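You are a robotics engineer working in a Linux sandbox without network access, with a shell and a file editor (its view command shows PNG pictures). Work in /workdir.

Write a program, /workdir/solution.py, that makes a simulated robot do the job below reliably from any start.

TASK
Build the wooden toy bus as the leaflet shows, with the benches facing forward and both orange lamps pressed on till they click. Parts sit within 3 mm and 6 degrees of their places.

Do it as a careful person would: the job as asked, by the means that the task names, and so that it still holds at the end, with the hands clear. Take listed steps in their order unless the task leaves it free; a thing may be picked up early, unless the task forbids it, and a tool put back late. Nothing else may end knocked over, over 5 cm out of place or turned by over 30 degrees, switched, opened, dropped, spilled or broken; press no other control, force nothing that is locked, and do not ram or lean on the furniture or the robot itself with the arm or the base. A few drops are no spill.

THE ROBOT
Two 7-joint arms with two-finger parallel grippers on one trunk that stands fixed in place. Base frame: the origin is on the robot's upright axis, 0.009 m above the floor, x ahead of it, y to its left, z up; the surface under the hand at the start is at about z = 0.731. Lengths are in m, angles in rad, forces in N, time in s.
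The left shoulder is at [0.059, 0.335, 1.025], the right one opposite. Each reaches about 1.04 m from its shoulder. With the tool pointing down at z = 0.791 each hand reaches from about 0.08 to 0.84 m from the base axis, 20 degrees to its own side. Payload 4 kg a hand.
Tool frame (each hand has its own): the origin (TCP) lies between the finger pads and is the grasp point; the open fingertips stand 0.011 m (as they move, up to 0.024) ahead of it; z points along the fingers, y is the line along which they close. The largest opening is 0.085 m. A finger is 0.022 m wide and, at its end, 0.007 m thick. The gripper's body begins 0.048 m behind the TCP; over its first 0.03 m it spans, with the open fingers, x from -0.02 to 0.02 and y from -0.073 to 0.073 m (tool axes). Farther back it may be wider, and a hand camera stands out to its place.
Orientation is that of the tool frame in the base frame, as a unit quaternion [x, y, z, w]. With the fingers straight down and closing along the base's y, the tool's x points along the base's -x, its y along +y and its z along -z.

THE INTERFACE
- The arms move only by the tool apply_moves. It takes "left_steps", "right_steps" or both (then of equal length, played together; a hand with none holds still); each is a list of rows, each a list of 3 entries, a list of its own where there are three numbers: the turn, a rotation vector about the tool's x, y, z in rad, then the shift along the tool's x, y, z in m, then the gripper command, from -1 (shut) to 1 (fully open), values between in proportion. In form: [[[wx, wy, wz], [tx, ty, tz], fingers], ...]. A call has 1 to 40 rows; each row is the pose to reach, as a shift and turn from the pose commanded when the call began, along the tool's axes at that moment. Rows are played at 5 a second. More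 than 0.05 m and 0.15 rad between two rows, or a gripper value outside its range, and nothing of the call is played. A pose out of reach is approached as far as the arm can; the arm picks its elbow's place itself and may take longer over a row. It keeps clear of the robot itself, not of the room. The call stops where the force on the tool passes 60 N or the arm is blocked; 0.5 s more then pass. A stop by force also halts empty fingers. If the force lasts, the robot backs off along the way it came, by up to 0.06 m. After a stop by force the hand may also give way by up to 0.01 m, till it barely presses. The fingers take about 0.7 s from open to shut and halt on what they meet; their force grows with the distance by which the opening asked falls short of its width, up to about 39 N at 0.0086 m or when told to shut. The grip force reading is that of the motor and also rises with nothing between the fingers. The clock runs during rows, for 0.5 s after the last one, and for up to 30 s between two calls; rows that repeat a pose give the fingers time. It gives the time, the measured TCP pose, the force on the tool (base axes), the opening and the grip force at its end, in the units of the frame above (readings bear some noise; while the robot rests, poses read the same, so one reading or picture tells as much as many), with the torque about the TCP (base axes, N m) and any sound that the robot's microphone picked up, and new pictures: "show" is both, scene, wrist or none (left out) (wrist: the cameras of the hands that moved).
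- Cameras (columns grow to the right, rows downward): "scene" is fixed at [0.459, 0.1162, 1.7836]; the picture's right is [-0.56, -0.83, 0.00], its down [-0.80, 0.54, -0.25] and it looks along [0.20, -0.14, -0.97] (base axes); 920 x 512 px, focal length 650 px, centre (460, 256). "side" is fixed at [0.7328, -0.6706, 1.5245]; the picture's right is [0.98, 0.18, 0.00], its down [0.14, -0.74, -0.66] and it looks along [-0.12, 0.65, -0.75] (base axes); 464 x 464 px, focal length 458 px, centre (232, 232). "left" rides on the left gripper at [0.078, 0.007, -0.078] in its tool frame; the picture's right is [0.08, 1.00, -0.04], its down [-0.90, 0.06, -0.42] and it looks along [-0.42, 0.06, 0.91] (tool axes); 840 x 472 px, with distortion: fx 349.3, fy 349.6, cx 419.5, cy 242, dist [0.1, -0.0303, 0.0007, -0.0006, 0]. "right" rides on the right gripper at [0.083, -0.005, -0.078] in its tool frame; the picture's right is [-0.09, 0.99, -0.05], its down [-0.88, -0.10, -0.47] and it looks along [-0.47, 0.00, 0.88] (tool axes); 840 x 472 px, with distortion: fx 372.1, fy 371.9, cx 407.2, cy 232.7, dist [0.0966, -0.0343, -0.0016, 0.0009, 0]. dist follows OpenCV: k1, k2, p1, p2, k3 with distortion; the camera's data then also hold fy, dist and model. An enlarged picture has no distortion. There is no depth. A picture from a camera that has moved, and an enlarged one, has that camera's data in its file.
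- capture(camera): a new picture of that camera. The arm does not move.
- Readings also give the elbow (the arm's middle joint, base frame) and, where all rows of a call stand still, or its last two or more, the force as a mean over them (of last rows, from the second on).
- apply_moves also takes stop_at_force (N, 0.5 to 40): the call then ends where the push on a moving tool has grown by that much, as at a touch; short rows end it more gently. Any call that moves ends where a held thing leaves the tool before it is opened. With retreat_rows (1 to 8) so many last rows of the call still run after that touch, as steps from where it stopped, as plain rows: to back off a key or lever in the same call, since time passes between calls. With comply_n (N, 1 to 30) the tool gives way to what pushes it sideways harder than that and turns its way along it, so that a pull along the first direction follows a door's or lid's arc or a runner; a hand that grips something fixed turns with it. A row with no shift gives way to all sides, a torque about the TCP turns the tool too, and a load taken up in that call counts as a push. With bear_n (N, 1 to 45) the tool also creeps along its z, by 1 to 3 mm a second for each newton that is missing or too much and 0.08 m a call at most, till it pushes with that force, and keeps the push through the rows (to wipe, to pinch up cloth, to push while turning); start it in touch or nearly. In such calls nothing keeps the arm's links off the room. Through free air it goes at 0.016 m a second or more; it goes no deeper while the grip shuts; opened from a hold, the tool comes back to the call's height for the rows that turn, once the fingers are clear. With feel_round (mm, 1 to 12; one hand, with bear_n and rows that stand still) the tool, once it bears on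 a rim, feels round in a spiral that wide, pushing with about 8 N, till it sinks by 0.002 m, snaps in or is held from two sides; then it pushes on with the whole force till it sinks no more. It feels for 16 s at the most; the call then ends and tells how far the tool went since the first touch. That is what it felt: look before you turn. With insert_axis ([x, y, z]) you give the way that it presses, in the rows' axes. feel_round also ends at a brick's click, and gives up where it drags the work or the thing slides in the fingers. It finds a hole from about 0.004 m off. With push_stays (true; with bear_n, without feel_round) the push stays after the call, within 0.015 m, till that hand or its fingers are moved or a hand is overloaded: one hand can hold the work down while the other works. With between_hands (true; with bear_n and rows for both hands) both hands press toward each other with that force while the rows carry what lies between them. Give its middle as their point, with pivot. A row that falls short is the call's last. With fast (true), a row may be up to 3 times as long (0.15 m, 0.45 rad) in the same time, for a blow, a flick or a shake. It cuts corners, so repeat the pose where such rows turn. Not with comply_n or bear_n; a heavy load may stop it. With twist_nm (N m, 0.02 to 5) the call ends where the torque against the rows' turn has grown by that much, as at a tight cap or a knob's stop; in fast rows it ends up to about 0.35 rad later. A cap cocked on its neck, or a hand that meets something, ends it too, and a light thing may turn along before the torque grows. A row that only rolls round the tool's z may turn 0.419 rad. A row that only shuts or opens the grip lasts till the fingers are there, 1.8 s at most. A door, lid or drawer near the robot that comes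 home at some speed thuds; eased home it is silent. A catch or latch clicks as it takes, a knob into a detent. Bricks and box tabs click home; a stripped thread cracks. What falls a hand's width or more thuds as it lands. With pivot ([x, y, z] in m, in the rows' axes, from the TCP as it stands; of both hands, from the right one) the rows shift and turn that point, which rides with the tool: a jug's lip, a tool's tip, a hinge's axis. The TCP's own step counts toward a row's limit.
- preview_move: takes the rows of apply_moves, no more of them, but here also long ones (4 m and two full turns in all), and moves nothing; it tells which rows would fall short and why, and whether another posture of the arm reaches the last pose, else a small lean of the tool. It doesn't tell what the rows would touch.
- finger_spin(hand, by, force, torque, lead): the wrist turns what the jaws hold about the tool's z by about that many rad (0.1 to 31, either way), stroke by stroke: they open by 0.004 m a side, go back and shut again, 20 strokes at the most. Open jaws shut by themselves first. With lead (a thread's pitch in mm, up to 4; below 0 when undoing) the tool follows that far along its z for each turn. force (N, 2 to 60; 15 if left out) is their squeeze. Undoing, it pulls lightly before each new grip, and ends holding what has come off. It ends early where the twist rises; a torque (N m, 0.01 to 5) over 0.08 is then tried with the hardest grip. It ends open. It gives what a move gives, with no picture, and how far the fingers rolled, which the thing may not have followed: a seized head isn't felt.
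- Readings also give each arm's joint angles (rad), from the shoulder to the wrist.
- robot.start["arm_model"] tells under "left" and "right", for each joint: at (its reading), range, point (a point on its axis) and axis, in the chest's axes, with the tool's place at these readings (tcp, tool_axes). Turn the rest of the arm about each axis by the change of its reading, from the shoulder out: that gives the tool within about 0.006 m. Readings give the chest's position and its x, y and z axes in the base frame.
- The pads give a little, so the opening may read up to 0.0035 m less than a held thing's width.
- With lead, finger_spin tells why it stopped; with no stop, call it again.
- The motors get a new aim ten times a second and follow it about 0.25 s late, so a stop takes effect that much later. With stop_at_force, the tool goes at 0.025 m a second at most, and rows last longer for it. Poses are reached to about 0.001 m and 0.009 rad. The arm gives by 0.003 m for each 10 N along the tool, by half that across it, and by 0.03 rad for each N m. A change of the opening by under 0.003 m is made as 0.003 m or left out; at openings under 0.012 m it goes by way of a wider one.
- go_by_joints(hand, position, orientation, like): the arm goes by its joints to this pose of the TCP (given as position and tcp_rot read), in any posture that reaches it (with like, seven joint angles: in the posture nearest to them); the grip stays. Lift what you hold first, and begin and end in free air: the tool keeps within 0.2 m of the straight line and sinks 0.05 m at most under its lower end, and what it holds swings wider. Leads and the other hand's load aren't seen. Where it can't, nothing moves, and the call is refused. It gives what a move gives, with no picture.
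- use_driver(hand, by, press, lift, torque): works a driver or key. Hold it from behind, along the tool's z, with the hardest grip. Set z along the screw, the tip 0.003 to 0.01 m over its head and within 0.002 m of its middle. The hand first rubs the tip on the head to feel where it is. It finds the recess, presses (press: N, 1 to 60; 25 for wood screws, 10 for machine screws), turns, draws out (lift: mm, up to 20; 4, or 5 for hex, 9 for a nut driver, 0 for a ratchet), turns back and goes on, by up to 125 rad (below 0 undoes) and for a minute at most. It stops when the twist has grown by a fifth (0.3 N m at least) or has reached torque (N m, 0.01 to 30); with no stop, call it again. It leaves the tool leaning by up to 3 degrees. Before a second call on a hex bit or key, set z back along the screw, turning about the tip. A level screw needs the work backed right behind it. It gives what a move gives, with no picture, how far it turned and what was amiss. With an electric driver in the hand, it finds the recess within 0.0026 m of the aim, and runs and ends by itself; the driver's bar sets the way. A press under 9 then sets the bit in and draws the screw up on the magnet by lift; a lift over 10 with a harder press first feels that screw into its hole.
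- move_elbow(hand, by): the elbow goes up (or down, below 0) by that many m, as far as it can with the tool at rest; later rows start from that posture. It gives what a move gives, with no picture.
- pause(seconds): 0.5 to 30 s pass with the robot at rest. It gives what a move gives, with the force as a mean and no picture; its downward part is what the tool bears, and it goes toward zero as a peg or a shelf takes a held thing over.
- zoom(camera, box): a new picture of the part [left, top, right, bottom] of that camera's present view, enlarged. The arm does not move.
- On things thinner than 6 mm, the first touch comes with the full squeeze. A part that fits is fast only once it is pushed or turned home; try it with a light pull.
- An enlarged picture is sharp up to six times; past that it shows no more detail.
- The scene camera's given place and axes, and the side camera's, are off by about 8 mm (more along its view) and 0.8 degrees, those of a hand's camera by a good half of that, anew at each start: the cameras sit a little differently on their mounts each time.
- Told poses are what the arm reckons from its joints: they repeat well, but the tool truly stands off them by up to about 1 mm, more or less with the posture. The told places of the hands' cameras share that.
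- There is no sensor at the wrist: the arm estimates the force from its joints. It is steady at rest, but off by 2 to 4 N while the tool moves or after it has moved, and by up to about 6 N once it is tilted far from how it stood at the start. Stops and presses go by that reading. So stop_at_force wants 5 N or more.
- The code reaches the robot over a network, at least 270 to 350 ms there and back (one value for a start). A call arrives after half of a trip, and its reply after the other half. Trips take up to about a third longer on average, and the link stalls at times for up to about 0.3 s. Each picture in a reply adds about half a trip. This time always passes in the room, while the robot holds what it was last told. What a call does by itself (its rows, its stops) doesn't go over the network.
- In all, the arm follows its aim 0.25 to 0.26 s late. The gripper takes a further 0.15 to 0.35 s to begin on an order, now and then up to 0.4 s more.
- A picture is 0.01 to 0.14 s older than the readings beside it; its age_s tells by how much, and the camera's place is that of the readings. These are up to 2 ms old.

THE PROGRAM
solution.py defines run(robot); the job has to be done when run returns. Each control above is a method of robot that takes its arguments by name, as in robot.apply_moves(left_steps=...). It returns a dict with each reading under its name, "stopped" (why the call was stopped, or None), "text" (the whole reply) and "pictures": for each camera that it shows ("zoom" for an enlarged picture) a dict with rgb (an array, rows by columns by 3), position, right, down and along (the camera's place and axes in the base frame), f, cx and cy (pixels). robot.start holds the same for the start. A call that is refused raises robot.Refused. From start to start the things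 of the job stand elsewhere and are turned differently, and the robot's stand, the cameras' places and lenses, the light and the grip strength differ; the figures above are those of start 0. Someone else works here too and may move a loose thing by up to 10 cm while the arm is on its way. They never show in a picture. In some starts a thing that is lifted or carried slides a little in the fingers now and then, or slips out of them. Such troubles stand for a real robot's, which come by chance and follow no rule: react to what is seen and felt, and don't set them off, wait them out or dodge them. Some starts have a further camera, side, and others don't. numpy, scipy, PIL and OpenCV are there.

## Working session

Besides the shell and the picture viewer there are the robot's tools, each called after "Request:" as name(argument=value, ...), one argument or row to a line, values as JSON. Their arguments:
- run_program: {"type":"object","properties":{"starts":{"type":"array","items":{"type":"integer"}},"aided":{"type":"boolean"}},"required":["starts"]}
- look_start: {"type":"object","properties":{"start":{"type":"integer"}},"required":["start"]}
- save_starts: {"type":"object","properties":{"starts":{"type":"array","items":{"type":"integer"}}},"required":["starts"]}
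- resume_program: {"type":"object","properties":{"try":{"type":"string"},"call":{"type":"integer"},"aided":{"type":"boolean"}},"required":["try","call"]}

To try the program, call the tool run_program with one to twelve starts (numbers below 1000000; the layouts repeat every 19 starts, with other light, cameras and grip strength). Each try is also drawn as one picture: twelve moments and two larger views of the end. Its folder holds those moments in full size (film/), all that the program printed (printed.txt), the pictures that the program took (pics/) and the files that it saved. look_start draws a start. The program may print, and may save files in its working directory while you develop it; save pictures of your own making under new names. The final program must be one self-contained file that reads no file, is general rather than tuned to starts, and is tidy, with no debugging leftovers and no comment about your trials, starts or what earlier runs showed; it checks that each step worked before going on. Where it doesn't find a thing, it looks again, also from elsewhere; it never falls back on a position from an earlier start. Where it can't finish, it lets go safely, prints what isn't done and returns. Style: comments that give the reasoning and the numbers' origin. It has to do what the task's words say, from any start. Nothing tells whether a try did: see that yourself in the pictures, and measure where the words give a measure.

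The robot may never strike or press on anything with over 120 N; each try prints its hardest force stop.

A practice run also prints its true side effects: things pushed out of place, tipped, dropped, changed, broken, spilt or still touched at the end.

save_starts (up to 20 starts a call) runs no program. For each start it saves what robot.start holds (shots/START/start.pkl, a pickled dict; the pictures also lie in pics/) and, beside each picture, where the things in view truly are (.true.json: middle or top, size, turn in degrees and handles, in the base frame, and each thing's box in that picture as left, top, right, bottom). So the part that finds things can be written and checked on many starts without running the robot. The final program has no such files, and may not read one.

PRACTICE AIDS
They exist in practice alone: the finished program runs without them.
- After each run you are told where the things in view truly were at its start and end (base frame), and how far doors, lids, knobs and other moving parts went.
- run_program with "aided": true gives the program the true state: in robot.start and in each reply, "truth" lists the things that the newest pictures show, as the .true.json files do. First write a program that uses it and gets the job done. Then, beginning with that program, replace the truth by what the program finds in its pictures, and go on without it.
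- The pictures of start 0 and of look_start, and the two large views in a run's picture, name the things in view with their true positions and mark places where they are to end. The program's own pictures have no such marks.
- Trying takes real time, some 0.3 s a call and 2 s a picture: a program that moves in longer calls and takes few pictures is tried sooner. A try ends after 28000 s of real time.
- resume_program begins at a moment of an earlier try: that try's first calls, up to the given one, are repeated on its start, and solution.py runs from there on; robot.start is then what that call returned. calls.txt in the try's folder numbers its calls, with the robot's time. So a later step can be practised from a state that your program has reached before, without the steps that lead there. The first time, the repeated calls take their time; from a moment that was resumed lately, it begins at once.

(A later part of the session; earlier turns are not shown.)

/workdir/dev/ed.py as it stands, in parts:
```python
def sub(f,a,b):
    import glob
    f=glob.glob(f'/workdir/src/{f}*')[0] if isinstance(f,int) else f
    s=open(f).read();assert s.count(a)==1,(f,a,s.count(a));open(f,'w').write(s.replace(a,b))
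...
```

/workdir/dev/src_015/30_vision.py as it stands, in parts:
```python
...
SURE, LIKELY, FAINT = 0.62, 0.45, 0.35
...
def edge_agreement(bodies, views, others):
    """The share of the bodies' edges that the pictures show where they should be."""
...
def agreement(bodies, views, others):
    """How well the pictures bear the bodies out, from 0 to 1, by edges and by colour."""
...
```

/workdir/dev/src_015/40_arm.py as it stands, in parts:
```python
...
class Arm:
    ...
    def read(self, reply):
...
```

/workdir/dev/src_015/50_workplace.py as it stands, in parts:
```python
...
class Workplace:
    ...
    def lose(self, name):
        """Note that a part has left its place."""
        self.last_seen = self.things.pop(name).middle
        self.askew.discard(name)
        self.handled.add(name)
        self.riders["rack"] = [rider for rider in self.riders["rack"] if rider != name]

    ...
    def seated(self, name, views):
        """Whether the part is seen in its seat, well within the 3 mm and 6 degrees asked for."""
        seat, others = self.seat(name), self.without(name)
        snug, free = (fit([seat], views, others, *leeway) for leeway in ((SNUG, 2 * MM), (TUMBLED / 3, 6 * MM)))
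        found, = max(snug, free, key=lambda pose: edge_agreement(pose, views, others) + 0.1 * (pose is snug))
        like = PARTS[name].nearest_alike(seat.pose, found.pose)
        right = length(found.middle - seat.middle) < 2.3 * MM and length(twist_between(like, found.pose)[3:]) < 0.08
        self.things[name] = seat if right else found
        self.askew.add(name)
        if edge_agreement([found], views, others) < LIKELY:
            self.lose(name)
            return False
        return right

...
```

```bash
cd /workdir && cat src/60_planning.py src/70_motion.py
```

```text
# ---------------------------------------------------------------------------
# Planning: which hand takes a part in which grip, and on which way.
# ---------------------------------------------------------------------------

Grip = collections.namedtuple("Grip", "cost pose width")  # pose: the tool in the part's frame.
# A route runs from the carrying height down to the grip; joints is the posture at its top.
Route = collections.namedtuple("Route", "cost arm body path joints opening")
Plan = collections.namedtuple("Plan", "cost arm grip pick put final")
FAR, NEAR, HOVER = -6, -3, -2  # Places on a route's path from which the camera looks.
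STEEPEST = 1.1  # Leaning further than this, the hand's body comes too near the table.
EYE = np.array([0.08, 0, -0.078])  # About where a hand's camera rides in the tool frame.
SIGHT = unit(0.022 * Z - EYE)  # From there to the fingertips.
LONGEST = 0.727  # From shoulder to wrist, with the elbow all but straight.


@functools.cache
def grips(part, scale):
    """Each hold from all sides in steps of 15 degrees, with the camera on either side."""
    cloud, found = scale * part.shape.cloud, []
    for hold, step, roll in itertools.product(part.holds, (*range(24), 0.5, -0.5), (1, -1)):
        point, axis, width, bite, cost = hold
        width = width * MM * scale
        ahead = rotation(axis * step * np.pi / 12) @ (np.cross(axis, Y) if axis[2] else -Z)
        axes = np.column_stack([np.cross(roll * axis, ahead), roll * axis, ahead])
        # What lies low on the table can only be had with the pads' ends or corners.
        for aside, depth, extra in ((0, bite, 0), (0, bite / 2, 0.5), (5, 4.5, 0.7), (-5, 4.5, 0.7),
                                    (7.5, 2, 1.5), (-7.5, 2, 1.5)):
            if width < WIDEST - 2.5 * MM:
                pose = frame(axes, np.array(point) * MM * scale
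                             - axes @ (aside * MM, 0, fingertip(width) - depth * MM))
                if hand(pose, width + 3 * MM).clearance(cloud) > 0.5 * MM:
                    found.append(Grip(cost + extra, pose, width))
    return found


class Obstacles:
    """The surfaces of all things but those left out, as points sorted by height."""

    def __init__(self, place, *left_out):
        self.bodies = bodies = place.without(*left_out)
        points = np.vstack([np.zeros(3), *(body.cloud() for body in bodies)])
        self.points = points[np.argsort(points[:, 2])]
        self.columns = self.points.T.copy()
        self.table = place.table
        self.top = max((body.corners()[:, 2].max() for body in bodies if body.shape is not LEAFLET),
                       default=place.table)

    def gaps(self, body):
        """How near each block of the body comes to any thing, up to 10 mm."""
        gaps = []
        for block in body.shape.blocks:
            corners = body.world(block.corners)
            low, high = corners.min(axis=0) - 0.01, corners.max(axis=0) + 0.01
            layer = slice(*np.searchsorted(self.columns[2], (low[2], high[2])))
            x, y, _ = self.columns[:, layer]
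            near = self.points[layer][(x > low[0]) & (x < high[0]) & (y > low[1]) & (y < high[1])]
            gaps.append(block.distance(body.local(near)).min(initial=0.01) if len(near) else 0.01)
        return np.array(gaps)

    def room(self, pose, opening):
        """What the hand has to spare, beyond 1 mm at the fingers and 4 mm elsewhere."""
        body = hand(pose, opening)
        margins = np.array([MM if block.middle[2] > -0.02 else 4 * MM for block in body.shape.blocks])
        lowest = np.array([(block.corners @ pose[2, :3]).min() for block in body.shape.blocks])
        if pose[2, 3] + (lowest - margins).min() < self.table:
            return -1.0
        return (self.gaps(body) - margins).min()

    def hidden(self, body, pose):
        """The share of the body that the things hide from the camera of a hand at the pose."""
        points, eye = body.world(body.shape.skin[::len(body.shape.skin) // 30]), apply(pose, EYE)
        return np.any([other.hides(points, eye) for other in self.bodies], axis=0).mean()

    def passable(self, pose, opening, load):
        """Whether the hand stays clear, and what it carries (bodies in the tool frame)."""
        return self.room(pose, opening) > 0 and all(
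            self.gaps(body).min() > 2 * MM for body in moved(load, pose))


def way_up(arm, low, lift, height):
    """Straight up by lift, then back along the tool, which keeps the place in the camera's view."""
    path = [low, shifted(low, lift * Z)]
    stretch = max(0.7, arm.stretch(path[1]))
    while len(path) < -FAR or path[-1][2, 3] < height:
        pose = shifted(path[-1], 0.03 * (-low[:3, 2] if len(path) < -FAR else Z))
        inward = unit((arm.shoulder - apply(pose, arm.wrist)) * (1, 1, 0))
        pose = shifted(pose, 1.2 * max(0.0, arm.stretch(pose) - stretch) * inward)
        path.append(shifted(pose, np.clip(NEAREST - apply(pose, arm.wrist)[0], 0, 0.03) * X))
    return path


def cheapest(bounds, evaluate, near_enough=0.1):
    """The cheapest result over an array's indices; none can cost less than its bound."""
    best = None
    for index in zip(*np.unravel_index(np.argsort(bounds, axis=None), bounds.shape)):
        if bounds[index] >= (best.cost - near_enough if best else np.inf):
            break
        result = evaluate(*index)
        if result and (not best or result.cost < best.cost):
            best = result
    return best


class Station:
    """A place at which a part is taken or left, and the routes to it by arm and grip.

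    The part goes straight up or down by lift, and the fingers open wider than it by spare.
    With a swivel, they come at it askew by that angle, and turn it as they close.
    """

    def __init__(self, part, arms, choices, obstacles, body, lift, spare, swivel=0.0):
        self.arms, self.grips, self.obstacles, self.body = arms, choices, obstacles, body
        self.lift, self.spare, self.swivel, self.routes = lift, spare, swivel, {}
        poses = np.array(part.alike(spun(body.middle, swivel) @ body.pose))
        self.bodies = [body.at(pose) for pose in poses]
        tools = poses @ np.array([grip.pose for grip in choices])[:, None]
        lowest = np.array([(hand(np.eye(4), grip.width).shape.corners @ row[:, 2, :3].T).min(axis=0)
                           for grip, row in zip(choices, tools)]) + tools[..., 2, 3]
        lean, slant = np.arccos(-tools[..., 2, 2].clip(-1, 1)), np.abs(tools[..., 2, 1])
        possible = (lean < STEEPEST) & (lowest > obstacles.table + MM) & (
            slant < np.minimum(0.6, slant.min(axis=1, keepdims=True) + 0.1))
        # An upright tool, level fingers, a steep view, a bent arm and little turning are surest.
        flat = np.maximum(0, np.arccos(-tools[..., 2, :3] @ SIGHT) - 0.7)
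        self.costs = np.zeros((len(arms), *lean.shape))
        for costs, arm in zip(self.costs, arms):
            wrists = tools[..., :3, :3] @ arm.wrist + tools[..., :3, 3]
            stretch = length(wrists + lift * Z - arm.shoulder)
            turning = length((tools - arm.pose)[..., :3, 0])
            costs[:] = np.where(
                possible & (stretch < LONGEST) & (wrists[..., 0] > NEAREST),
                0.8 * lean + 2 * slant + 2.5 * flat ** 2 + 4 * np.maximum(0, stretch - 0.66)
                + 0.08 * turning, np.inf)
        self.bounds = self.costs.min(axis=2)

    def route(self, a, g):
        """The best route for the arm and the grip with these numbers, or None."""
        if (a, g) not in self.routes:
            best = cheapest(self.costs[a, g], lambda i: self.trace(
                self.arms[a], self.grips[g], self.bodies[i], self.costs[a, g, i]),
                0.1 if len(self.bodies) <= 2 else 0.4)
            self.routes[a, g], self.bounds[a, g] = best, best.cost if best else np.inf
        return self.routes[a, g]

    def any_route(self):
        return cheapest(self.bounds, self.route, np.inf)

    def trace(self, arm, grip, body, cost):
        """The route on which hand and part stay clear and the joints in range, or None."""
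        obstacles, low = self.obstacles, body.pose @ grip.pose
        load = [body.at(inverse(grip.pose))] if grip.width else []
        if obstacles.room(low, grip.width) < 0:
            return None
        for spare in (self.spare, self.spare / 2, 0.005):
            opening = min(WIDEST, grip.width + max(spare, 0.005))
            room = obstacles.room(low, opening)
            if room > 3 * MM:
                break
        if self.swivel:
            room = min(room, hand(low, opening).clearance(self.body.cloud()) - 2 * MM)
        cost += 60 * max(0, 5 * MM - room) + 25 * (grip.width + self.spare - opening)
        lowest = min(thing.corners()[:, 2].min() for thing in (body, hand(low, opening)))
        height = obstacles.top + 0.03 + low[2, 3] - lowest
        postures = arm.postures(low) if room > 0 else []
        for extra in (0, 0.03, 0.08) if postures else ():
            path = way_up(arm, low, self.lift + extra, height)
            rows = straight(low, path[1]) + path[2:]
            passed = next(filter(None, (arm.rehearse(joints, rows) for joints in postures[:3])), None)
            if passed and all(obstacles.passable(pose, opening, load) for pose in path[1:]):
                cost += 4 * extra + max(0, 0.45 - min(map(arm.slack, passed)))
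                cost += sum(max(0, obstacles.hidden(body, path[-1 - stage]) - 0.6) for stage in (FAR, NEAR))
                return Route(cost, arm, body, path[::-1], passed[-1], opening)
        return None


def connect(start, end, final):
    """The best plan from one station to the other, or None."""
    prices = np.add.outer([0.15 * arm.parked for arm in start.arms], [grip.cost for grip in start.grips])

    def evaluate(a, g):
        put = end.route(a, g)
        pick = put and start.route(a, g)
        return pick and Plan(prices[a, g] + pick.cost + put.cost, start.arms[a], start.grips[g],
                             pick, put, final)

    return cheapest(prices + start.bounds + end.bounds, evaluate)


def free_spots(place, part, obstacles, goal):
    """Places on the table with room for the part and the hand, those nearest the goal first."""
    grid = np.array(list(itertools.product(np.arange(0.3, 0.9, 0.02), np.arange(-0.7, 0.7, 0.02))))
    room = cKDTree(obstacles.points[::3, :2]).query(grid)[0] - part.shape.radius
    spots = []
    for i in np.argsort(length(grid - goal[:2]) - 3 * np.minimum(room, 0.05)):
        if (room[i] > 0.012 and place.inland(grid[i]) > 0.05 + part.shape.radius / 2
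                and all(length(grid[i] - spot) > 0.06 for spot in spots)):
            spots.append(grid[i])
            yield grid[i]


def first_move(stations):
    """The first move of the cheapest chain from the first station to the last, or None."""
    last = len(stations) - 1
    prices = np.array([grip.cost + 2 for grip in stations[0].grips])  # Each move has its risk.
    while True:
        bounds = np.array([(station.bounds + prices / 2).ravel() for station in stations])
        totals, onward = dijkstra(np.array([(row + bounds).min(axis=1) for row in bounds]),
                                  indices=last, return_predecessors=True)
        if np.isinf(totals[0]):
            return None
        # A move that proves impossible leaves no finite bound, so the next chain avoids it.
        plans, here = [], 0
        while here != last and all(plans):
            plans.append(connect(stations[here], stations[onward[here]], onward[here] == last))
            here = onward[here]
        if all(plans):
            return plans[0]


def plan_move(place, arms, name, former=None):
    """Take the part to its seat; failing that, to where it can be gripped anew; else None.

    A former plan's place for that is tried first. A part in a hand stays in that grip.
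    """
    part, seat, obstacles = PARTS[name], place.seat(name), Obstacles(place, name)
    held = [Grip(3.0, inverse(body.pose), arm.width) for arm in arms for body in arm.load]
    choices = held + grips(part, place.scale)
    station = functools.partial(Station, part, arms, choices, obstacles)
    target = station(seat, part.depth + 0.008, 0.008)

    def sources():
        if held:
            source, a = station(seat, 0, 0), int(not arms[0].load)
            source.bounds[:] = np.inf
            source.bounds[a, 0], source.routes[a, 0] = 0, Route(0, arms[a], seat, [], None, 0)
            yield source
            return
        # A lift of 20 mm frees a part from the rack; 8 mm a side leave the fingers room for errors.
        body = place.things[name]
        yield station(body, max(0.02, target.lift - length(body.middle - seat.middle)), 0.016)
        if place.freedom(name) is STANDING:
            yield from (station(body, 0.02, 0.05, angle) for angle in (0.35, -0.35, 0.7, -0.7))

    def spots(source):
        """Places on the table between the arms that bring and fetch the part."""
        if former and not former.final and obstacles.gaps(former.put.body).min() > 0.008:
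            yield former.put.body.middle[:2]
        goal = (source.any_route().arm.shoulder + target.any_route().arm.shoulder) / 2 + 0.42 * X
        yield from itertools.islice(free_spots(place, part, obstacles, goal), 10)

    if not target.any_route():
        raise Setback(f"no grip can seat the {name}")
    bodies = [part.lying(rest, place.table, place.scale) for rest in part.rests]
    for source in filter(Station.any_route, sources()):
        relays = (first_move([source, *(station(body.at(turn(angle * Z, (*spot, 0)) @ body.pose), 0.02, 0.016)
                                        for body in bodies for angle in np.arange(8) * np.pi / 4), target])
                  for spot in spots(source))
        plan = connect(source, target, True) or next(filter(None, relays), None)
        if plan:
            return plan
    return None


def plan_touch(place, arms, name, points):
    """A route that puts the shut fingertips on one of the part's points, the earlier the better."""
    body = place.things[name]
    tips = [Grip(0.05 * i, inverse(body.pose) @ turn(lean, point) @ downward(yaw, fingertip(0) * Z), 0)
            for i, point in enumerate(points) for lean in 0.35 * np.array([0 * Y, -Y, -2 * Y, X, -X])
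            for yaw in np.arange(12) * np.pi / 6]
    station = Station(PARTS[name], arms, tips, Obstacles(place, name), body, 0.012, 0)
    prices = np.array([tip.cost for tip in tips])

    def evaluate(a, g):
        route = station.route(a, g)
        return route and route._replace(cost=route.cost + prices[g], opening=0)

    route = cheapest(station.bounds + prices, evaluate)
    if not route:
        raise Setback(f"no hand reaches the {name}")
    return route


def plan_slide(place, name, tool):
    """The shift that takes the part, and the tool that presses on it, furthest from other things."""
    body, obstacles = place.things[name], Obstacles(place, name)
    tree, squeeze = cKDTree(obstacles.points[:, :2]), min(0, obstacles.gaps(body).min()) - MM

    def free(shift):
        return (obstacles.gaps(body.centred(body.middle + shift)).min() > squeeze
                and obstacles.room(shifted(tool, shift), 0) > 0 and place.inland(body.middle + shift) > 0.02)

    def merit(shift):
        room = min(tree.query((body.cloud() + shift)[:, :2])[0].min(), place.inland(body.middle + shift) - 0.02)
        return min(room, 0.04) - 0.1 * length(shift) - 0.3 * max(0, (body.middle + shift)[0] - 0.7)

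    shifts = [shift for angle in np.arange(24) * np.pi / 12 for shift in itertools.takewhile(
        free, np.outer(np.arange(0.004, 0.12, 0.004), rotation(angle * Z) @ X)) if length(shift) > 0.015]
    if not shifts:
        raise Setback(f"the {name} is hemmed in")
    return max(shifts, key=merit)


# ---------------------------------------------------------------------------
# Getting about. Only one arm works at a time; the other waits beside its shoulder.
# ---------------------------------------------------------------------------

# Out of the other arm's way and of the scene camera's, with the last joint near its middle.
PARKING = {"left": downward(3.0, (0.25, 0.6, 1.05)), "right": downward(1.5, (0.25, -0.6, 1.05))}


def corrected(route, low):
    """The route moved so that it ends at low, as long as that is about what was planned."""
    change = twist_between(route.path[-1], low)
    if length(change[:3]) > 0.012 or length(change[3:]) > 0.12:
        raise Setback("things have shifted since the move was planned")
    return route._replace(path=[nudged(pose, change) for pose in route.path])


class Pilot:
    """Takes the hands from place to place above the things on the table."""

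    def __init__(self, arms, place):
        self.arms, self.place = arms, place

    def travel(self, arm, pose, joints):
        """Go straight if that ends in the wanted posture, else by joints."""
        obstacles = Obstacles(self.place)

        def clear(poses):
            return all(obstacles.passable(pose, arm.width, arm.load) for pose in poses)

        rows = straight(arm.aim, pose)
        passed = arm.rehearse(arm.joints, rows)
        if passed and np.abs(passed[-1] - joints).max() < 0.3 and clear(rows[1:]):
            arm.go(rows)
            return
        # The joints take the hand along an arc; if that is not clear, it is drawn in and up.
        for detour in (0, 0.04, 0.1, 0.2):
            middle = (arm.joints + joints) / 2
            halfway = arm.forward(middle)[0]
            via = shifted(halfway, detour * (Z - 0.7 * X))
            passed = arm.rehearse(middle, straight(halfway, via))
            if (passed and clear(arm.forward(between)[0] for end in (arm.joints, joints)
                                 for between in np.linspace(passed[-1], end, 8, endpoint=False))
                    and (not detour or arm.swing(via, passed[-1])) and arm.swing(pose, joints)):
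                return
        raise Setback(f"the {arm.side} arm found no way")

    def park(self, but=None):
        for arm in self.arms:
            if arm is not but and not arm.parked:
                arm.rise()
                self.travel(arm, PARKING[arm.side], arm.postures(PARKING[arm.side])[0])
                arm.parked = True

    def send(self, arm, pose, joints):
        self.park(but=arm)
        arm.rise()
        arm.parked = False
        self.travel(arm, pose, joints)

    def descend(self, route, stage):
        """Go down the route to that stage, joining it on the way if the hand is close to it."""
        arm, path = route.arm, route.path[:stage + 1]
        offsets = np.array([twist_between(arm.aim, pose) for pose in path])
        nearest = length(offsets[:, :3]).argmin()
        rows = straight(arm.aim, path[nearest]) + path[nearest + 1:]
        if (length(offsets[nearest, :3]) > 0.04 or length(offsets[nearest, 3:]) > 0.3
                or not arm.rehearse(arm.joints, rows + route.path[stage + 1:])):
            self.send(arm, path[0], route.joints)
            rows = path
        if not arm.load and abs(route.opening - arm.opening) > MM:
            arm.opening = route.opening
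            rows += path[-1:] * (6 - len(rows))  # The fingers take up to 1.4 s.
        arm.way_back = route.path[::-1]
        arm.go(rows)

    def look_from(self, camera, point, distance, yaw, leans):
        """Aim a hand's camera at the point, with the first lean that the arm can take, if any."""
        arm, obstacles = camera.arm, Obstacles(self.place)
        bearing = np.arctan2(*(point - arm.shoulder)[1::-1])
        for further, lean in itertools.product((0, 0.08), leans):
            axes = turn(bearing * Z) @ turn(-lean * Y) @ downward(yaw)
            # A little above the picture's middle, the fingers are out of the way.
            pose = shifted(axes, point - apply(axes @ camera.carried, (distance + further) * (Z - 0.13 * Y)))
            postures = arm.postures(pose)
            if (postures and apply(pose, arm.wrist)[0] > NEAREST - 0.05
                    and obstacles.passable(shifted(pose, -0.03 * Z), arm.width, arm.load)):
                self.send(arm, pose, postures[0])
                return True
        return False
```

```bash
cd /workdir && cat src/80_job.py; cat mk.sh; cat dev/drop.py; cat dev/ed.py
```

```text
# ---------------------------------------------------------------------------
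# The job
# ---------------------------------------------------------------------------

LEANS = (0.3, 0.1, 0.5, -0.2, 0.7)  # Of the tool, for looking down; the camera leans 0.45 against it.
PECKS = ((0, 0), (2, 0), (-2, 0), (0, 0), (0, 2), (0, -2), (4, 0), (-4, 0))  # In mm.
ATTEMPTS = 16  # For each part; one that has to be gripped anew takes two.


class Builder:
    def __init__(self, robot):
        self.arms = [Arm(robot, side) for side in ("left", "right")]
        self.cameras = {arm: Camera(robot, arm.side, arm) for arm in self.arms}
        self.scene = Camera(robot, "scene")
        self.place = Workplace()
        self.pilot = Pilot(self.arms, self.place)

    # -- Looking around --

    def get_bearings(self):
        """Measure the table's height, the kit's size and the cameras' errors on the chassis."""
        place = self.place
        for camera in (self.scene, *self.cameras.values()):
            camera.balance(place.table_colour([camera.view_of(camera.first)]), TABLE_GREEN)
        self.pilot.park()
        view = self.scene.shoot()
        place.find_table(view)
        chassis = next(filter(None, map(place.find_chassis, itertools.chain([view], self.sweep()))), None)
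        if chassis is None:
            raise Setback("the chassis is not to be seen")
        place.things["chassis"] = chassis
        place.find_leaflet(view)
        paper = view.sample(view.rgb, view.skin(place.things["leaflet"], [])[0])
        if len(paper):
            self.scene.balance(np.percentile(paper, 70, axis=0), np.ones(3))
        view = self.scene.shoot()
        shots = [(self.scene, view)]
        for arm in self.arms[::-1]:
            camera = self.cameras[arm]
            # Only views that differ in distance, turn and lean tell the errors apart.
            views = [camera.shoot() for stand in ((0.38, 1.5, (0.3, 0.1, 0.5)), (0.27, 3.1, (0.1, 0.3)),
                                                  (0.34, 4.6, (0.65, 0.45, 0.2)))
                     if self.pilot.look_from(camera, chassis.middle, *stand)]
            if views:
                camera.balance(place.table_colour(views), place.table_colour([view]))
            shots += [(camera, seen) for seen in views]
        sightings = []
        for camera, seen in shots:
            score, (found,) = locate([chassis], seen, [], FLOATING, 0.05)
            if score > LIKELY:
                sightings.append((camera, seen, found))
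        if len(sightings) < 3:
            raise Setback("the hands' cameras do not find the chassis")
        chassis = place.things["chassis"] = calibrate(sightings)
        place.scale, place.table = chassis.scale, chassis.pose[2, 3] - chassis.scale * DECK_HEIGHT
        place.find_table(view)
        place.find_leaflet(view)

    def nearest_camera(self, point):
        return self.cameras[min(self.arms, key=lambda arm: length(point - arm.shoulder))]

    def sweep(self, centre=(0.6, 0, 0)):
        """Views of the whole table from the hands' cameras, those around the centre first."""
        level = self.place.table
        grid = np.array(list(itertools.product((0.52, 0.76), np.linspace(-0.54, 0.54, 5), [level])))
        for point in (np.array([*centre[:2], level]), *grid[np.argsort(length(grid - centre))]):
            camera = self.nearest_camera(point)
            if self.pilot.look_from(camera, point, 0.38, 3.1, LEANS):
                yield camera.shoot()

    def survey(self):
        """Find all things anew in the scene camera; gives its picture."""
        place = self.place
        self.pilot.park()
        views = self.scene.overview()
        place.follow("chassis", views[:1])
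        place.find_rack(views)
        for name in place.loose():
            place.find_part(name, views)
        return views[0]

    def take_stock(self):
        """Find the whole kit; what the scene camera misses, with the hands' cameras."""
        place = self.place
        self.survey()
        missing = [name for name in place.loose() if name not in place.things]
        for view in self.sweep() if missing else ():
            if "rack" not in place.things:
                place.find_rack([view])
            missing = [name for name in missing
                       if name in place.loose() and place.find_part(name, [view]) < SURE]
            if not missing:
                break

    def look_closely(self, name, spot):
        """Look for the part at the spot from 0.3 m: from above, and 20 degrees to either side."""
        camera = self.nearest_camera(spot)
        aside = np.cross(Z, unit((spot - camera.arm.shoulder) * (1, 1, 0)))
        rim = spot + (PARTS[name].shape.radius + 0.04) * np.array([X, -X, Y, -Y])
        views = [camera.shoot(rim) for offset in (-0.11, 0, 0.11)
                 if self.pilot.look_from(camera, spot + offset * aside, 0.3, 3.1, LEANS)]
        return self.place.examine(name, spot, views) if views else (0.0, None)

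    def track_down(self, name):
        """Find a lost part: look closely at each spot where it may be, the likeliest first."""
        place, visited = self.place, []
        for view in itertools.chain([self.survey()], self.sweep(place.last_seen)):
            place.find_part(name, [view])
            spots = [place.things.pop(name).middle] if name in place.things else []
            spots += itertools.islice(place.suspects(name, view), 1 if visited else 3)
            spots.insert(2, place.landing(name, place.last_seen + Z, place.last_seen))
            for spot in spots:
                for _ in range(2):  # A faint likeness earns a second look, aimed at it.
                    if all(length(spot - other) > 0.02 for other in visited):
                        visited.append(spot)
                        score, found = self.look_closely(name, spot)
                        if name in place.things:
                            return
                        spot = found.middle if score > FAINT else spot
        raise Impasse(f"the {name} is nowhere to be seen")

    # -- Taking and setting down --

    def slide(self, name):
        """Draw a part into the open under the shut fingertips, whose rubber holds better than the table."""
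        place, body = self.place, self.place.things[name]
        points, _ = body.skin_from(body.middle + Z, place.without(name))
        points = points[np.argsort(length((points - body.middle)[:, :2]))]
        route = plan_touch(place, self.arms, name, points[:len(points) // 2:len(points) // 24 + 1])
        arm, shift = route.arm, plan_slide(place, name, route.path[-1])
        self.pilot.descend(route, NEAR)
        place.lose(name)
        place.last_seen = body.middle + shift
        arm.play(straight(arm.aim, route.path[-1], 2 * MM), stop_at_force=6)
        arm.wipe([arm.aim] * 4 + straight(arm.aim, shifted(arm.aim, shift), 4 * MM), 6)
        arm.way_back = [shifted(pose, shift) for pose in route.path[::-1]]
        arm.rise()

    def plan_pick(self, name, former=None):
        plan = plan_move(self.place, self.arms, name, former)
        if not plan:
            self.slide(name)
            raise Setback(f"the fingers had no room at the {name}")
        return plan

    def approach(self, name):
        """Bring a hand over the part; gives a plan made from what its camera sees there."""
        place = self.place
        plan = self.plan_pick(name)
        for _ in range(4):
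            arm, camera = plan.arm, self.cameras[plan.arm]
            self.pilot.descend(plan.pick, FAR)
            view = camera.shoot()
            place.watch(name, view)
            corners = place.things[name].corners()
            close = camera.shoot(np.vstack([corners + 0.015 * way for way in (X, -X, Y, -Y)]))
            if place.confirm(name, close):
                view = close
            elif place.find_part(name, [view]) < SURE:
                raise Setback(f"the {name} is not where it was")
            plan = self.plan_pick(name, plan)
            change = twist_between(arm.aim, plan.pick.path[FAR])
            if view is close and length(change[:3]) < 0.03 and length(change[3:]) < 0.3 and plan.arm is arm:
                break
        return plan, view

    def pick(self, name):
        """Take the part; gives the plan by which it was taken."""
        place = self.place
        plan, far = self.approach(name)
        arm, route, body, others = plan.arm, plan.pick, place.things[name], place.without(name)
        self.pilot.descend(route, NEAR)
        near = self.cameras[arm].shoot(body.corners())
        found, = fit([body], [far, near], others, place.freedom(name), 3 * MM)
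        # Where its neighbours hide the part, it will do that they are in their places.
        witnesses = [found] if near.extent([found], others) > 40 else others
        if edge_agreement(witnesses, [near], others) < FAINT and near.extent(witnesses, others) > 40:
            place.lose(name)
            raise Setback(f"the {name} is not where it was")
        place.things[name] = found
        low = found.pose @ inverse(body.pose) @ route.path[-1]
        floor = hand(low, plan.grip.width).corners()[:, 2].min() - place.table
        route = corrected(route, shifted(low, max(0, MM - floor) * Z))
        hover, low = route.path[HOVER:]
        arm.way_back = route.path[::-1]
        if not arm.play(straight(arm.aim, hover, 0.005) + straight(hover, low, 0.005), stop_at_force=10):
            raise Setback(f"the fingers met something at the {name}")
        arm.set_opening(0)
        place.lose(name)
        if abs(arm.width - plan.grip.width) > 4 * MM:
            arm.set_opening(route.opening)
            raise Setback(f"the fingers did not close on the {name} as they should")
        place.held, arm.load = name, [found.at(inverse(plan.grip.pose))]
        arm.rise()
        return plan

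    def measure_grip(self, arm):
        """See how the part truly sits in the fingers; gives the picture, blinded by the part."""
        view = self.cameras[arm].shoot()
        found = fit_in_hand(view.blinds.pop(), arm.pose, view, self.place.without())
        arm.load = moved([found], inverse(arm.pose))
        view.blinds.append(found)
        return view

    def let_go(self, arm, opening):
        self.place.held, arm.load = None, []
        arm.set_opening(max(opening, 0.0125))  # To a smaller one, the fingers go by way of a wider.

    def set_down(self, name, plan):
        """Lay the part on the table, to be gripped anew."""
        arm, route, place = plan.arm, plan.put, self.place
        self.pilot.descend(route, FAR)
        place.watch(name, self.measure_grip(arm))
        if Obstacles(place).gaps(route.body).min() < 5 * MM:
            raise Setback(f"the place for the {name} is no longer free")
        route = corrected(route, route.body.pose @ inverse(arm.load[0].pose))
        self.pilot.descend(route, HOVER)
        arm.play(straight(arm.aim, route.path[-1], 2 * MM), stop_at_force=8)
        self.let_go(arm, route.opening)
        place.things[name] = route.body
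        arm.rise()

    # -- Mounting --

    def look_past(self, arm, view, bodies):
        """A picture of the bodies from 0.14 m aside of the view, where most of them will show."""
        start, obstacles, others = arm.aim, Obstacles(self.place), self.place.without()

        def hidden(offset):
            aside = View(view.rgb, shifted(view.pose, offset), view.focal, view.centre,
                         moved(view.blinds, frame(origin=offset)))
            return -aside.extent(bodies, others)

        for offset in sorted((rotation(i * np.pi / 6 * Z) @ (0.14 * X) for i in range(12)), key=hidden):
            rows = straight(start, shifted(start, offset))
            if (apply(rows[-1], arm.wrist)[0] > NEAREST and arm.rehearse(arm.joints, rows)
                    and all(obstacles.passable(pose, arm.width, arm.load) for pose in rows)):
                arm.go(rows)
                view = self.cameras[arm].shoot()
                arm.go(straight(arm.aim, start))
                break
        return view

    def measure_bus(self, name, arm, views, view):
        """Add the view to the views, and place the bus by what the part is to sit on."""
        place = self.place
        members = ["roof" if SEATS[name][2] == ROOF_TOP else "chassis"]
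        if name == "roof":
            members += ["back panel", "windscreen"]
        bodies = [place.things[member] for member in members]
        if view.extent(bodies, place.without()) < 200:  # From above, the roof hides all below it.
            if views:
                return
            view = self.look_past(arm, view, bodies)
        views.append(view)
        if place.follow("chassis", views, members) < LIKELY:
            self.survey()
            raise Setback("the bus is not where it was")

    @staticmethod
    def feel_in(arm, low, depth):
        """Lower the hand to low; where the part lands on a rim, lift it and try a little aside.

        The chamfers catch a part from 1.5 mm off, and the camera errs most along its line of
        sight. Feeling round under load would drag the bus along, as its wheels roll freely.
        """
        ahead = unit(low[:3, :3] @ SIGHT * (1, 1, 0))
        above = shifted(low, (depth + 4 * MM) * Z)
        arm.play(straight(arm.aim, above, 4 * MM), stop_at_force=12)
        for along, across in PECKS:
            offset = MM * (along * ahead + across * np.cross(Z, ahead))
            # Slow where a touch is to be expected. The ladder is left to sink the last 4 mm
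            # by itself, since a push on it would lever the roof up.
            stages = [shifted(low, offset + height * Z) for height in
                      (depth + 4 * MM, depth - 5 * MM, 0.12 * depth, 0.04 * depth)]
            arm.play(stages[:1] * 2, stop_at_force=12)
            arm.play([pose for start, end, step in zip(stages, stages[1:], (MM, 3 * MM, MM))
                      for pose in straight(start, end, step)], stop_at_force=8)
            gap, before = arm.pose[2, 3] - low[2, 3], depth - 1.5 * MM
            while 0.2 * depth < gap < before - 2 * MM:  # It has entered, but binds.
                arm.bear_down(8)
                gap, before = arm.pose[2, 3] - low[2, 3], gap
            if gap < 0.6 * depth:
                return True
            arm.go(straight(arm.aim, shifted(arm.aim, (depth + 4 * MM - gap) * Z), 8 * MM))
        return False

    def insert(self, name, plan):
        """Line the part up in pictures that show it together with the bus, and lower it by feel."""
        place, part, arm, route = self.place, PARTS[name], plan.arm, plan.put
        views = []
        for stage in (FAR, HOVER):
            self.pilot.descend(route, stage)
            self.measure_bus(name, arm, views, self.measure_grip(arm))
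            seat = part.nearest_alike(place.seat(name).pose, route.body.pose)
            route = corrected(route, seat @ inverse(arm.load[0].pose))
        arm.way_back, arm.clicked = route.path[::-1], False
        if not self.feel_in(arm, route.path[-1], part.depth * place.scale):
            raise Setback(f"the {name} did not go in")
        self.let_go(arm, route.opening)
        place.things[name] = place.seat(name)
        arm.go(straight(arm.aim, route.path[HOVER], 0.008))
        return route

    def press(self, name):
        """Press a lamp with the shut fingertips, harder and harder until it clicks."""
        top = self.place.seat(name).world(LAMP.shape.corners[:, 2].max() * Z)
        route = plan_touch(self.place, self.arms, name, [top])
        self.pilot.descend(route, HOVER)
        arm = route.arm
        arm.clicked = False
        for force in (8, 18, 27, 36, 45, 45):  # Push fits take up to 45 N.
            arm.bear_down(force)
            if arm.clicked:
                break
        arm.rise()
        if not arm.clicked:
            raise Setback(f"the {name} did not click")

    def inspect(self, name, arm, route):
        """Make sure that the part sits in its place, from closer by if there is doubt."""
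        views, pictures = [], []
        for stage in (FAR, NEAR):
            arm.go(straight(arm.aim, route.path[stage], 0.03))
            pictures.append(self.cameras[arm].shoot())
            self.measure_bus(name, arm, views, pictures[-1])
            if self.place.seated(name, list({*views, *pictures})):
                return
        raise Setback(f"the {name} does not sit in its place")

    def check_hands(self):
        """Note it if a part has slipped out."""
        for arm in self.arms:
            if arm.load:
                self.place.last_seen = arm.pose[:3, 3]
                arm.set_opening(0)
                if arm.width < EMPTY:
                    self.place.held, arm.load = None, []

    def lay_down(self):
        """Lower what a hand holds onto a free spot of the table, by touch, and let go."""
        for arm in self.arms:
            for body in arm.load:
                obstacles = Obstacles(self.place)
                spots = free_spots(self.place, body, obstacles, arm.shoulder + 0.5 * X)
                poses = (downward(yaw, (*spot, obstacles.top + 0.15)) for spot in spots for yaw in range(6))
                pose = next(filter(arm.postures, poses), None)
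                if pose is None:
                    raise Setback("there is no room to lay a part down")
                self.pilot.send(arm, pose, arm.postures(pose)[0])
                arm.way_back, self.place.last_seen = [pose], pose[:3, 3]
                low = shifted(pose, (obstacles.table + 0.027 - pose[2, 3]) * Z)
                arm.play(straight(pose, low, 3 * MM), stop_at_force=8)
                self.let_go(arm, arm.width + 0.02)

    def mount(self, name):
        """Bring one part to its seat, whatever goes amiss on the way."""
        place, in_doubt, misses = self.place, False, 0
        for _ in range(ATTEMPTS):
            try:
                if in_doubt:
                    self.check_hands()
                # After three misses in one grip, the part is laid down and gripped anew.
                plan = place.held and misses < 3 and plan_move(place, self.arms, name)
                if not plan:
                    self.lay_down()
                    if name not in place.things:
                        self.track_down(name)
                    elif in_doubt:
                        self.survey()
                    misses = 0
                    plan = self.pick(name)
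                in_doubt = False
                if not plan.final:
                    self.set_down(name, plan)
                    continue
                route = self.insert(name, plan)
                if not plan.arm.clicked:
                    self.inspect(name, plan.arm, route)
                    if PARTS[name] is LAMP:
                        self.press(name)
                place.riders["chassis"].append(name)
                return
            except Setback as setback:
                print(f"Looking again: {setback}.")
                in_doubt, misses = True, misses + 1
        raise Impasse(f"the {name} could not be mounted")

    def finish(self):
        """Lay down what a hand still holds, and take the hands away."""
        self.check_hands()
        self.lay_down()
        self.pilot.park()


def run(robot):
    builder = Builder(robot)
    try:
        builder.get_bearings()
        builder.take_stock()
        for name in SEATS:
            builder.mount(name)
    except (Setback, Impasse, robot.Refused) as trouble:
        undone = [name for name in SEATS if name not in builder.place.riders["chassis"]]
        print(f"Stopped, as {trouble}. Not mounted: {', '.join(undone)}.")
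    try:
        builder.finish()
    except (Setback, robot.Refused) as trouble:
        print(f"The hands are not clear: {trouble}.")
#!/bin/sh
cd /workdir; if [ "$1" = final ]; then cat src/*.py > solution.py; else cat src/*.py dev/debug.py dev/hooks.py $@ > solution.py; fi; python3 -c "import ast;ast.parse(open('solution.py').read())"

# ---- drop drill: my own test opens the fingers once for some parts ----
import traceback
D.todo=set();D.rng=None
def dropit(arm,how):
    D.todo.discard(D.b.place.held);log('DROP',D.b.place.held,how,arm.pose[:3,3]*1e3)
    arm.set_opening(max(arm.width+.004,.0125));arm.set_opening(min(.085,arm.width+.02));raise Setback('drill')
_rise=Arm.rise
def rise(arm):
    if arm.load and D.b.place.held in D.todo and sys._getframe(1).f_code.co_name=='pick' and D.rng.random()<.55:
        H=[p for p in arm.way_back if p[2,3]>arm.aim[2,3]+5*MM];k=D.rng.integers(1,len(H)+1)
        arm.go(straight(arm.aim,H[0],.008)+H[1:k]);dropit(arm,'rise')
    _rise(arm)
Arm.rise=rise
_insert=Builder.insert
def insert(b,name,plan):
    if name in D.todo:
        arm=plan.arm;to=plan.put.path[0][:3,3]-arm.aim[:3,3];to[2]=max(0,to[2])
        rows=straight(arm.aim,shifted(arm.aim,to*D.rng.uniform(.2,.9)))
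        if D.rng.random()<.6 and arm.rehearse(arm.joints,rows): arm.go(rows);dropit(arm,'carry')
        b.pilot.descend(plan.put,FAR);dropit(arm,'bus')
    return _insert(b,name,plan)
Builder.insert=insert
_mount=Builder.mount
def mount(b,name):
    if D.rng is None:
        D.rng=np.random.default_rng(int(b.place.table*1e9));D.todo={n for n in PARTS if D.rng.random()<(.5 if 'bench' in n else .75)}
    R=b.place.riders['chassis']
    if name=='roof' and not {'back panel','windscreen'}<=set(R) or SEATS[name][2]==ROOF_TOP and 'roof' not in R: return
    try: _mount(b,name)
    except Exception as e:
        print('FAILED',name,e if isinstance(e,Impasse) else traceback.format_exc())
        b.finish()
Builder.mount=mount
def run(robot):
    so=sys.stdout;sys.stdout=open('log.txt','w')
    try: _run(Spy(robot))
    finally:
        sys.stdout.close();sys.stdout=so;L=open('log.txt').read().split('\n')
        print(sum('DROP' in l for l in L),'drops',sum('MOUNTED' in l for l in L),'mounted',*[l[:80] for l in L if 'FAILED' in l])
def sub(f,a,b):
    import glob
    f=glob.glob(f'/workdir/src/{f}*')[0] if isinstance(f,int) else f
    s=open(f).read();assert s.count(a)==1,(f,a,s.count(a));open(f,'w').write(s.replace(a,b))
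def between(f,a,b,new):
    import glob
    f=glob.glob(f'/workdir/src/{f}*')[0] if isinstance(f,int) else f
    s=open(f).read();assert s.count(a)==1,(f,a,s.count(a));i=s.index(a);j=s.index(b,i+1) if b else len(s);open(f,'w').write(s[:i]+new+s[j:])
```

```bash
cd /workdir && cat dev/debug.py dev/hooks.py dev/pr.py; ls runs | tail -20
```

```text
# ======== dev wrapper ========
import pickle,time,sys,os
np.set_printoptions(precision=1,suppress=True,linewidth=200)
D=type('D',(),{})();D.n=0;D.t=0;D.k=0;D.truth={};D.b=None
D.w=time.time()
def log(*a): print(f'[{D.n} {D.t:.0f}]',*a,flush=True)
class Spy:
    def __init__(s,r): s.r=r;s.start=r.start;s.Refused=r.Refused
    def __getattr__(s,n):
        def f(**k):
            try: r=getattr(s.r,n)(**k)
            except s.Refused as e: log('REFUSED',n,e);raise
            D.n+=1;D.t=r.get('t',D.t)
            for t in r.get('truth',[]): D.truth[t['name']]=t
            if n not in('zoom','capture'):
                x=[l for l in r['text'].split('\n') if l.strip() and not l.startswith(('t:','left_','right_','chest')) and 'allow a turn' not in l]
                if r['stopped'] or x: log('  >',n,{a:b for a,b in k.items() if a in('bear_n','feel_round','stop_at_force')},' / '.join(x)[:330])
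            return r
        return f
def wrap(owner,name,after):
    g=globals();f=g[name] if owner is None else getattr(owner,name)
    def w(*a,**k):
        t=time.time();r=f(*a,**k);D.dt=time.time()-t;after(r,*a,**k);return r
    if owner is None: g[name]=w
    else: setattr(owner,name,w)
def snap(tag,v,bodies,others=()):
    im=np.uint8(np.clip(v.rgb*255,0,255));raw=cv2.imencode('.jpg',im[...,::-1],[1,97,cv2.IMWRITE_JPEG_SAMPLING_FACTOR,cv2.IMWRITE_JPEG_SAMPLING_FACTOR_444])[1];D.k+=1
    P=D.b.place;nm=lambda b:next((n for n,p in PARTS.items() if p.shape is b.shape),None) or {id(CHASSIS):'chassis',id(RACK):'rack',id(LEAFLET):'leaflet'}.get(id(b.shape),round(b.shape.blocks[0].corners[:,1].min()*2,4))
    ser=lambda B:[(nm(b),b.pose,b.scale) for b in B]
    with open('snaps.pkl','ab') as f: pickle.dump(dict(k=D.k,n=D.n,tag=tag,jpg=raw,pose=v.pose,f=v.focal,c=v.centre,bodies=ser(bodies),others=ser(others),blinds=ser(v.blinds),table=P.table),f)
    return f'#{D.k}'
def ln(p): return round(np.degrees(np.arccos(np.clip(-p[2,2],-1,1))))
def tw(a,b): return twist_between(a,b)*1e3
wrap(None,'plan_move',lambda P,pl,arms,n,*a,**k:log('plan',n,'NONE',f'{D.dt:.0f}s') if not P else log('plan',n,P.arm.side,f'{P.cost:.1f} w{P.grip.width*1e3:.0f} o{P.pick.opening*1e3:.0f} lean {ln(P.pick.path[-1]) if P.pick.path else "-"}/{ln(P.put.path[-1])}','' if P.final else 'RELAY',f'{D.dt:.0f}s'))
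wrap(None,'calibrate',lambda b,S:log('calib',len(S),round(b.scale,4),b.pose[:3,3]*1e3,round(b.pose[2,3]-b.scale*DECK_HEIGHT,4),[round(float(agreement([b],[s[1]],[])),2) for s in S]))
def th(w,n): return [w.things[n]] if n in w.things else []
wrap(Workplace,'find_part',lambda r,w,n,V:(r<SURE or (D.dt>.5 and D.n>30)) and log('find',n,f'{r:.2f} {D.dt:.0f}s',w.things[n].middle*1e3 if n in w.things else '',snap('find '+n,V[0],th(w,n),w.without(n))))
wrap(Builder,'survey',lambda r,b:log('survey done',f'{D.dt:.0f}s'))
wrap(Builder,'mount',lambda r,b,n:log('MOUNTED',n,f'wall {time.time()-D.w:.0f} cpu {time.process_time():.0f}'))
def sc(w,n,V): return f'{edge_agreement(th(w,n),V,w.without(n)):.2f}/{agreement(th(w,n),V,w.without(n)):.2f}' if th(w,n) else 'LOST'
wrap(Workplace,'confirm',lambda r,w,n,v:log(' confirm',sc(w,n,[v]),snap('confirm '+n,v,th(w,n),w.without(n))))
wrap(Workplace,'seated',lambda r,w,n,V:log(' seated',r,tw(w.seat(n).pose,D.fit[0].pose),sc(w,n,V),snap('seated '+n,V[-1],D.fit,w.without(n))))
def afit(r,B,V,O,*a):
    D.fit=r
    if sys._getframe(2).f_code.co_name=='pick': log(' near',tw(B[0].pose,r[0].pose),f'{edge_agreement(r,V[-1:],O):.2f}',snap('near',V[-1],r,O))
wrap(None,'fit',afit)
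wrap(Builder,'pick',lambda P,b,n:log(' picked width',round(P.arm.width*1e3,1),round(P.grip.width*1e3,1)))
wrap(None,'fit_in_hand',lambda r,b,t,v,O:log(' grip',tw(inverse(t)@b.pose,inverse(t)@r.pose),f'{edge_agreement([r],[v],O):.2f}',snap('grip',v,[r],O)))
_follow=Workplace.follow
def follow(w,n,V,members=None,**k):
    m=members or w.group(n);old=w.things[m[0]].pose;r=_follow(w,n,V,members,**k)
    log(' follow',m[0],tw(old,w.things[m[0]].pose),f'{r:.2f}',snap('follow '+n,V[-1],[w.things[x] for x in m],w.without(*m)));return r
Workplace.follow=follow
wrap(Arm,'play',lambda r,arm,path,*a,**k:('stop_at_force' in k or 'bear_n' in k) and log('  guarded' if 'stop_at_force' in k else f'  bear {k["bear_n"]}',r,tw(path[-1],arm.pose),arm.reply[arm.side+'_ft_force']))
_init=Builder.__init__
def init(s,r): _init(s,r);D.b=s
Builder.__init__=init
ATTEMPTS=9
def aex(r,w,n,spot,V):
    s0,fb=r;r=n in w.things;t=D.truth.get(TN.get(n));log('EXAMINE',n,r,'askew' if n in w.askew else 'flat',spot*1e3,f'{s0:.2f}',w.things[n].middle*1e3 if r else '',-w.things[n].pose[2,:3] if r else '',f'{D.dt:.0f}s','true',np.array(t['centre'])*1e3 if t else '',*[snap('examine '+n,v,th(w,n) or [Body(PARTS[n].shape,np.eye(4),w.scale).centred(spot)],w.without(n)) for v in V])
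    D.ex=0 if r else getattr(D,'ex',0)+1
    if D.ex>7: D.ex=0;raise Impasse('dev: too many examinations')
wrap(Workplace,'examine',aex)
wrap(None,'plan_slide',lambda r,w,n,t:log('SLIDE',n,t[:3,3]*1e3,ln(t),r*1e3,f'{D.dt:.0f}s'))
TN={'chassis':'toy bus chassis','bonnet':'blue toy bonnet','back panel':'green back panel','windscreen':'white windscreen frame','ladder':'orange toy ladder','grille':'silver toy grille','sign':'red roof sign','roof':'yellow toy roof','drum':'red toy drum','trunk':'brown toy trunk','bale':'toy coffee bale','churn':'silver toy churn',**{c+' bench':c+' toy bench' for c in('red','green','blue','yellow')}}
_run=run
def run(robot):
    so=sys.stdout;sys.stdout=open('log.txt','w')
    try: _run(Spy(robot))
    finally:
        sys.stdout.close();sys.stdout=so;L=open('log.txt').read().split('\n')
        print('\n'.join([l[:110] for l in L if l and l[0]!='['][:12]+[l for l in L if 'MOUNTED' in l][-1:]))
# planner on all rests, at open places
from pl import *
from scipy.spatial.transform import Rotation
for s in map(int,sys.argv[2:]):
    w,arms=world(s);rng=np.random.default_rng(s);out=[]
    for n in SEATS:
        if n in w.things and re.search(sys.argv[1],n):
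            part=PARTS[n];home=w.things[n].middle;o=[]
            for rest in part.rests:
                spot=next(free_spots(w,part,Obstacles(w,n),home));b=part.lying(rest,w.table,w.scale)
                w.things[n]=b.at(turn(rng.uniform(0,6.3)*Z,(*spot,0))@b.pose);t=time.time();c=''
                for i in range(5):
                    P=plan_move(w,arms,n)
                    if not P: c+='X';break
                    c+=P.arm.side[0]
                    if P.final: break
                    w.things[n]=P.put.body
                o.append(c+(f'{time.time()-t:.0f}' if time.time()-t>10 else ''))
            out.append(n.split()[0]+' '+','.join(o))
        w.things[n]=w.seat(n)
    print(s,round(w.scale,2),' | '.join(out),flush=True)
014_start1
014_start10
014_start11
014_start13
014_start3
014_start5
014_start6
014_start7
017_start305
017_start307
017_start309
017_start310
017_start311
017_start314
017_start316
017_start317
017_start318
017_start319
017_start321
017_start322
```

```bash
cd /workdir && python3 - <<'E'
exec(open('dev/ed.py').read())
sub(50,"""        if edge_agreement([found], views, others) < LIKELY:
            self.lose(name)
            return False
        return right""","""        # The hand's shade dulls the colours, so only their plain absence counts.
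        if edge_agreement([found], views, others) < LIKELY or agreement([found], views, others) < 0.22:
            self.lose(name)
            return False
        return right""")
E
grep -h "seated" runs/017_*/log.txt runs/013_*/log.txt | awk '{print $(NF-1)}' | sort -t/ -k2 -n | head -12
./mk.sh && time timeout 550 python3 dev/pr.py "grille|ladder|sign" 18 17
```

```text
LOST
0.63/0.16
0.37/0.24
0.43/0.24
0.30/0.30
0.35/0.30
0.63/0.30
0.39/0.32
0.34/0.33
0.37/0.34
0.36/0.36
0.37/0.37
18 0.93 grille lr | ladder rl | sign lr
17 0.94 grille lr | ladder ll | sign lr
real	0m7.109s
user	0m7.019s
sys	0m0.084s
```

```bash
cd /workdir && grep "seated" runs/017_*/log.txt runs/013_*/log.txt | grep -E "0.63/0.30|0.43/0.24|0.37/0.24|0.30/0.30|0.35/0.30|LOST|0.63/0.16"; cat dev/ms.py | head -40; cat dev/sn.py
```

```text
runs/017_start305/log.txt:[193 483]  seated True [-0.8  0.5  1.4  6.2 14.4 -3.4] 0.35/0.30 #55
runs/017_start305/log.txt:[440 1025]  seated True [ 0.1 -0.4  0.5 24.3  8.  -7.9] 0.63/0.30 #141
runs/017_start314/log.txt:[172 436]  seated True [-0.5  0.4  1.2 -4.1  3.4  1.8] 0.43/0.24 #52
runs/017_start321/log.txt:[196 536]  seated True [-0.4  0.   1.1 26.9  5.2 -2.6] 0.37/0.24 #57
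runs/017_start321/log.txt:[418 1054]  seated False [ 0.   0.1 -0.1 -1.9  1.1 -1.3] LOST #141
runs/017_start321/log.txt:[420 1056]  seated False [  -6.4    0.7   -0.   -18.  -101.4    0.5] 0.63/0.16 #143
runs/013_start213/log.txt:[430 959]  seated True [  0.9  -0.3   0.3 -12.8  -2.    1.6] 0.30/0.30 #138
# ms.py COLS run:k[w][r] ...  (run = e.g. 013_start218 or 13:218)
from sn import *
C={};ims=[];cols=int(sys.argv[1])
for a in sys.argv[2:]:
    *r,k=a.split(':')
    if r: run=f'{int(r[0]):03d}_start{r[1]}'
    S=C.setdefault(run,load(run)) if run not in C else C[run]
    d=S[int(k.rstrip('rwm'))];v,B,O=get(d);ims.append(crop(v,B,O,1200//cols if cols>1 else 900,4 if 'w' in k else 2.2 if 'm' in k else 1.3,'r' not in k,run[9:]+':'+k+' '+d['tag']))
sheet(ims,cols)
from lib import *
def mk(L):
    out=[]
    for n,p,s in L:
        sh={'chassis':CHASSIS,'rack':RACK,'leaflet':LEAFLET}.get(n) or (PARTS[n].shape if n in PARTS else hand_shape(round(abs(n)*1e3)))
        b=Body(sh,p,s);b.name=n;out.append(b)
    return out
def load(run):
    S={}
    with open((glob.glob(f'/workdir/runs/{run}/snaps.pkl')+glob.glob(f'/workdir/runs/{run}*/snaps.pkl'))[0],'rb') as f:
        while 1:
            try: d=pickle.load(f);S[d['k']]=d
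            except EOFError: return S
def get(d):
    v=View(np.float32(cv2.imdecode(d['jpg'],1)[...,::-1]/255),d['pose'],d['f'],d['c'],mk(d['blinds']))
    return v,mk(d['bodies']),mk(d['others'])
def crop(v,B,O,size=500,m=1.3,draw=True,label=''):
    if B:
        p=np.clip(v.project(np.vstack([b.corners() for b in B])),0,v.size);c=(p.min(0)+p.max(0))/2;h=np.maximum(np.ptp(p,axis=0),20)*m/2
    else: c=v.size/2;h=v.size/2
    h=np.minimum(h,v.size/2);W=np.array([size,int(size*.7)]);k=(W/2/h).min()
    M=np.array([[k,0,W[0]/2-k*c[0]],[0,k,W[1]/2-k*c[1]]])
    v2=View(cv2.warpAffine(v.rgb,M,tuple(W),flags=cv2.INTER_CUBIC),v.pose,v.focal*k,M@[*v.centre,1],v.blinds)
    im=overlay(v2,B,O) if draw else u8(v2.rgb)
    cv2.putText(im,label,(3,14),0,.5,(255,255,255),1,cv2.LINE_AA);return im
def sheet(ims,cols=2,out='/tmp/o.png'):
    ims=ims+[ims[0]*0]*(-len(ims)%cols)
    cv2.imwrite(out,np.vstack([np.hstack(ims[i:i+cols]) for i in range(0,len(ims),cols)])[...,::-1])
def wsnap(run,s,k,extra=True):
    import types
    S=load(f'{run:03d}_start{s}/');d=S[k];v,B,O=get(d);w=Workplace();w.table=d['table']
    for b in O+(B if extra else []):
        n=b.name
        if n=='left lamp' and n in w.things: n='right lamp'
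        w.things[n]=b
    w.scale=w.things['chassis'].scale
    for n,b in w.things.items():
        if n in SEATS and length(w.seat(n).middle-b.middle)<.002: w.riders['chassis'].append(n)
        if n in RACK_PLACES and length(on(w.things['rack'],n,RACK_PLACES[n]).middle-b.middle)<.008: w.riders['rack'].append(n)
    st=pickle.load(open(f'/workdir/shots/{s if s<60 else s%19}/start.pkl','rb'));w.find_table(mkview(st['pictures']['scene']))
    rob=types.SimpleNamespace(start=st)
    return w,[Arm(rob,'left'),Arm(rob,'right')],S
if __name__=='__main__':
    S=load(sys.argv[1]);ims=[];cols=int(sys.argv[2])
    for a in sys.argv[3:]:
        d=S[int(a.rstrip('rw'))];v,B,O=get(d);ims.append(crop(v,B,O,1200//cols if cols>1 else 900,4 if 'w' in a else 1.3,'r' not in a,a+' '+d['tag']))
    sheet(ims,cols)
```

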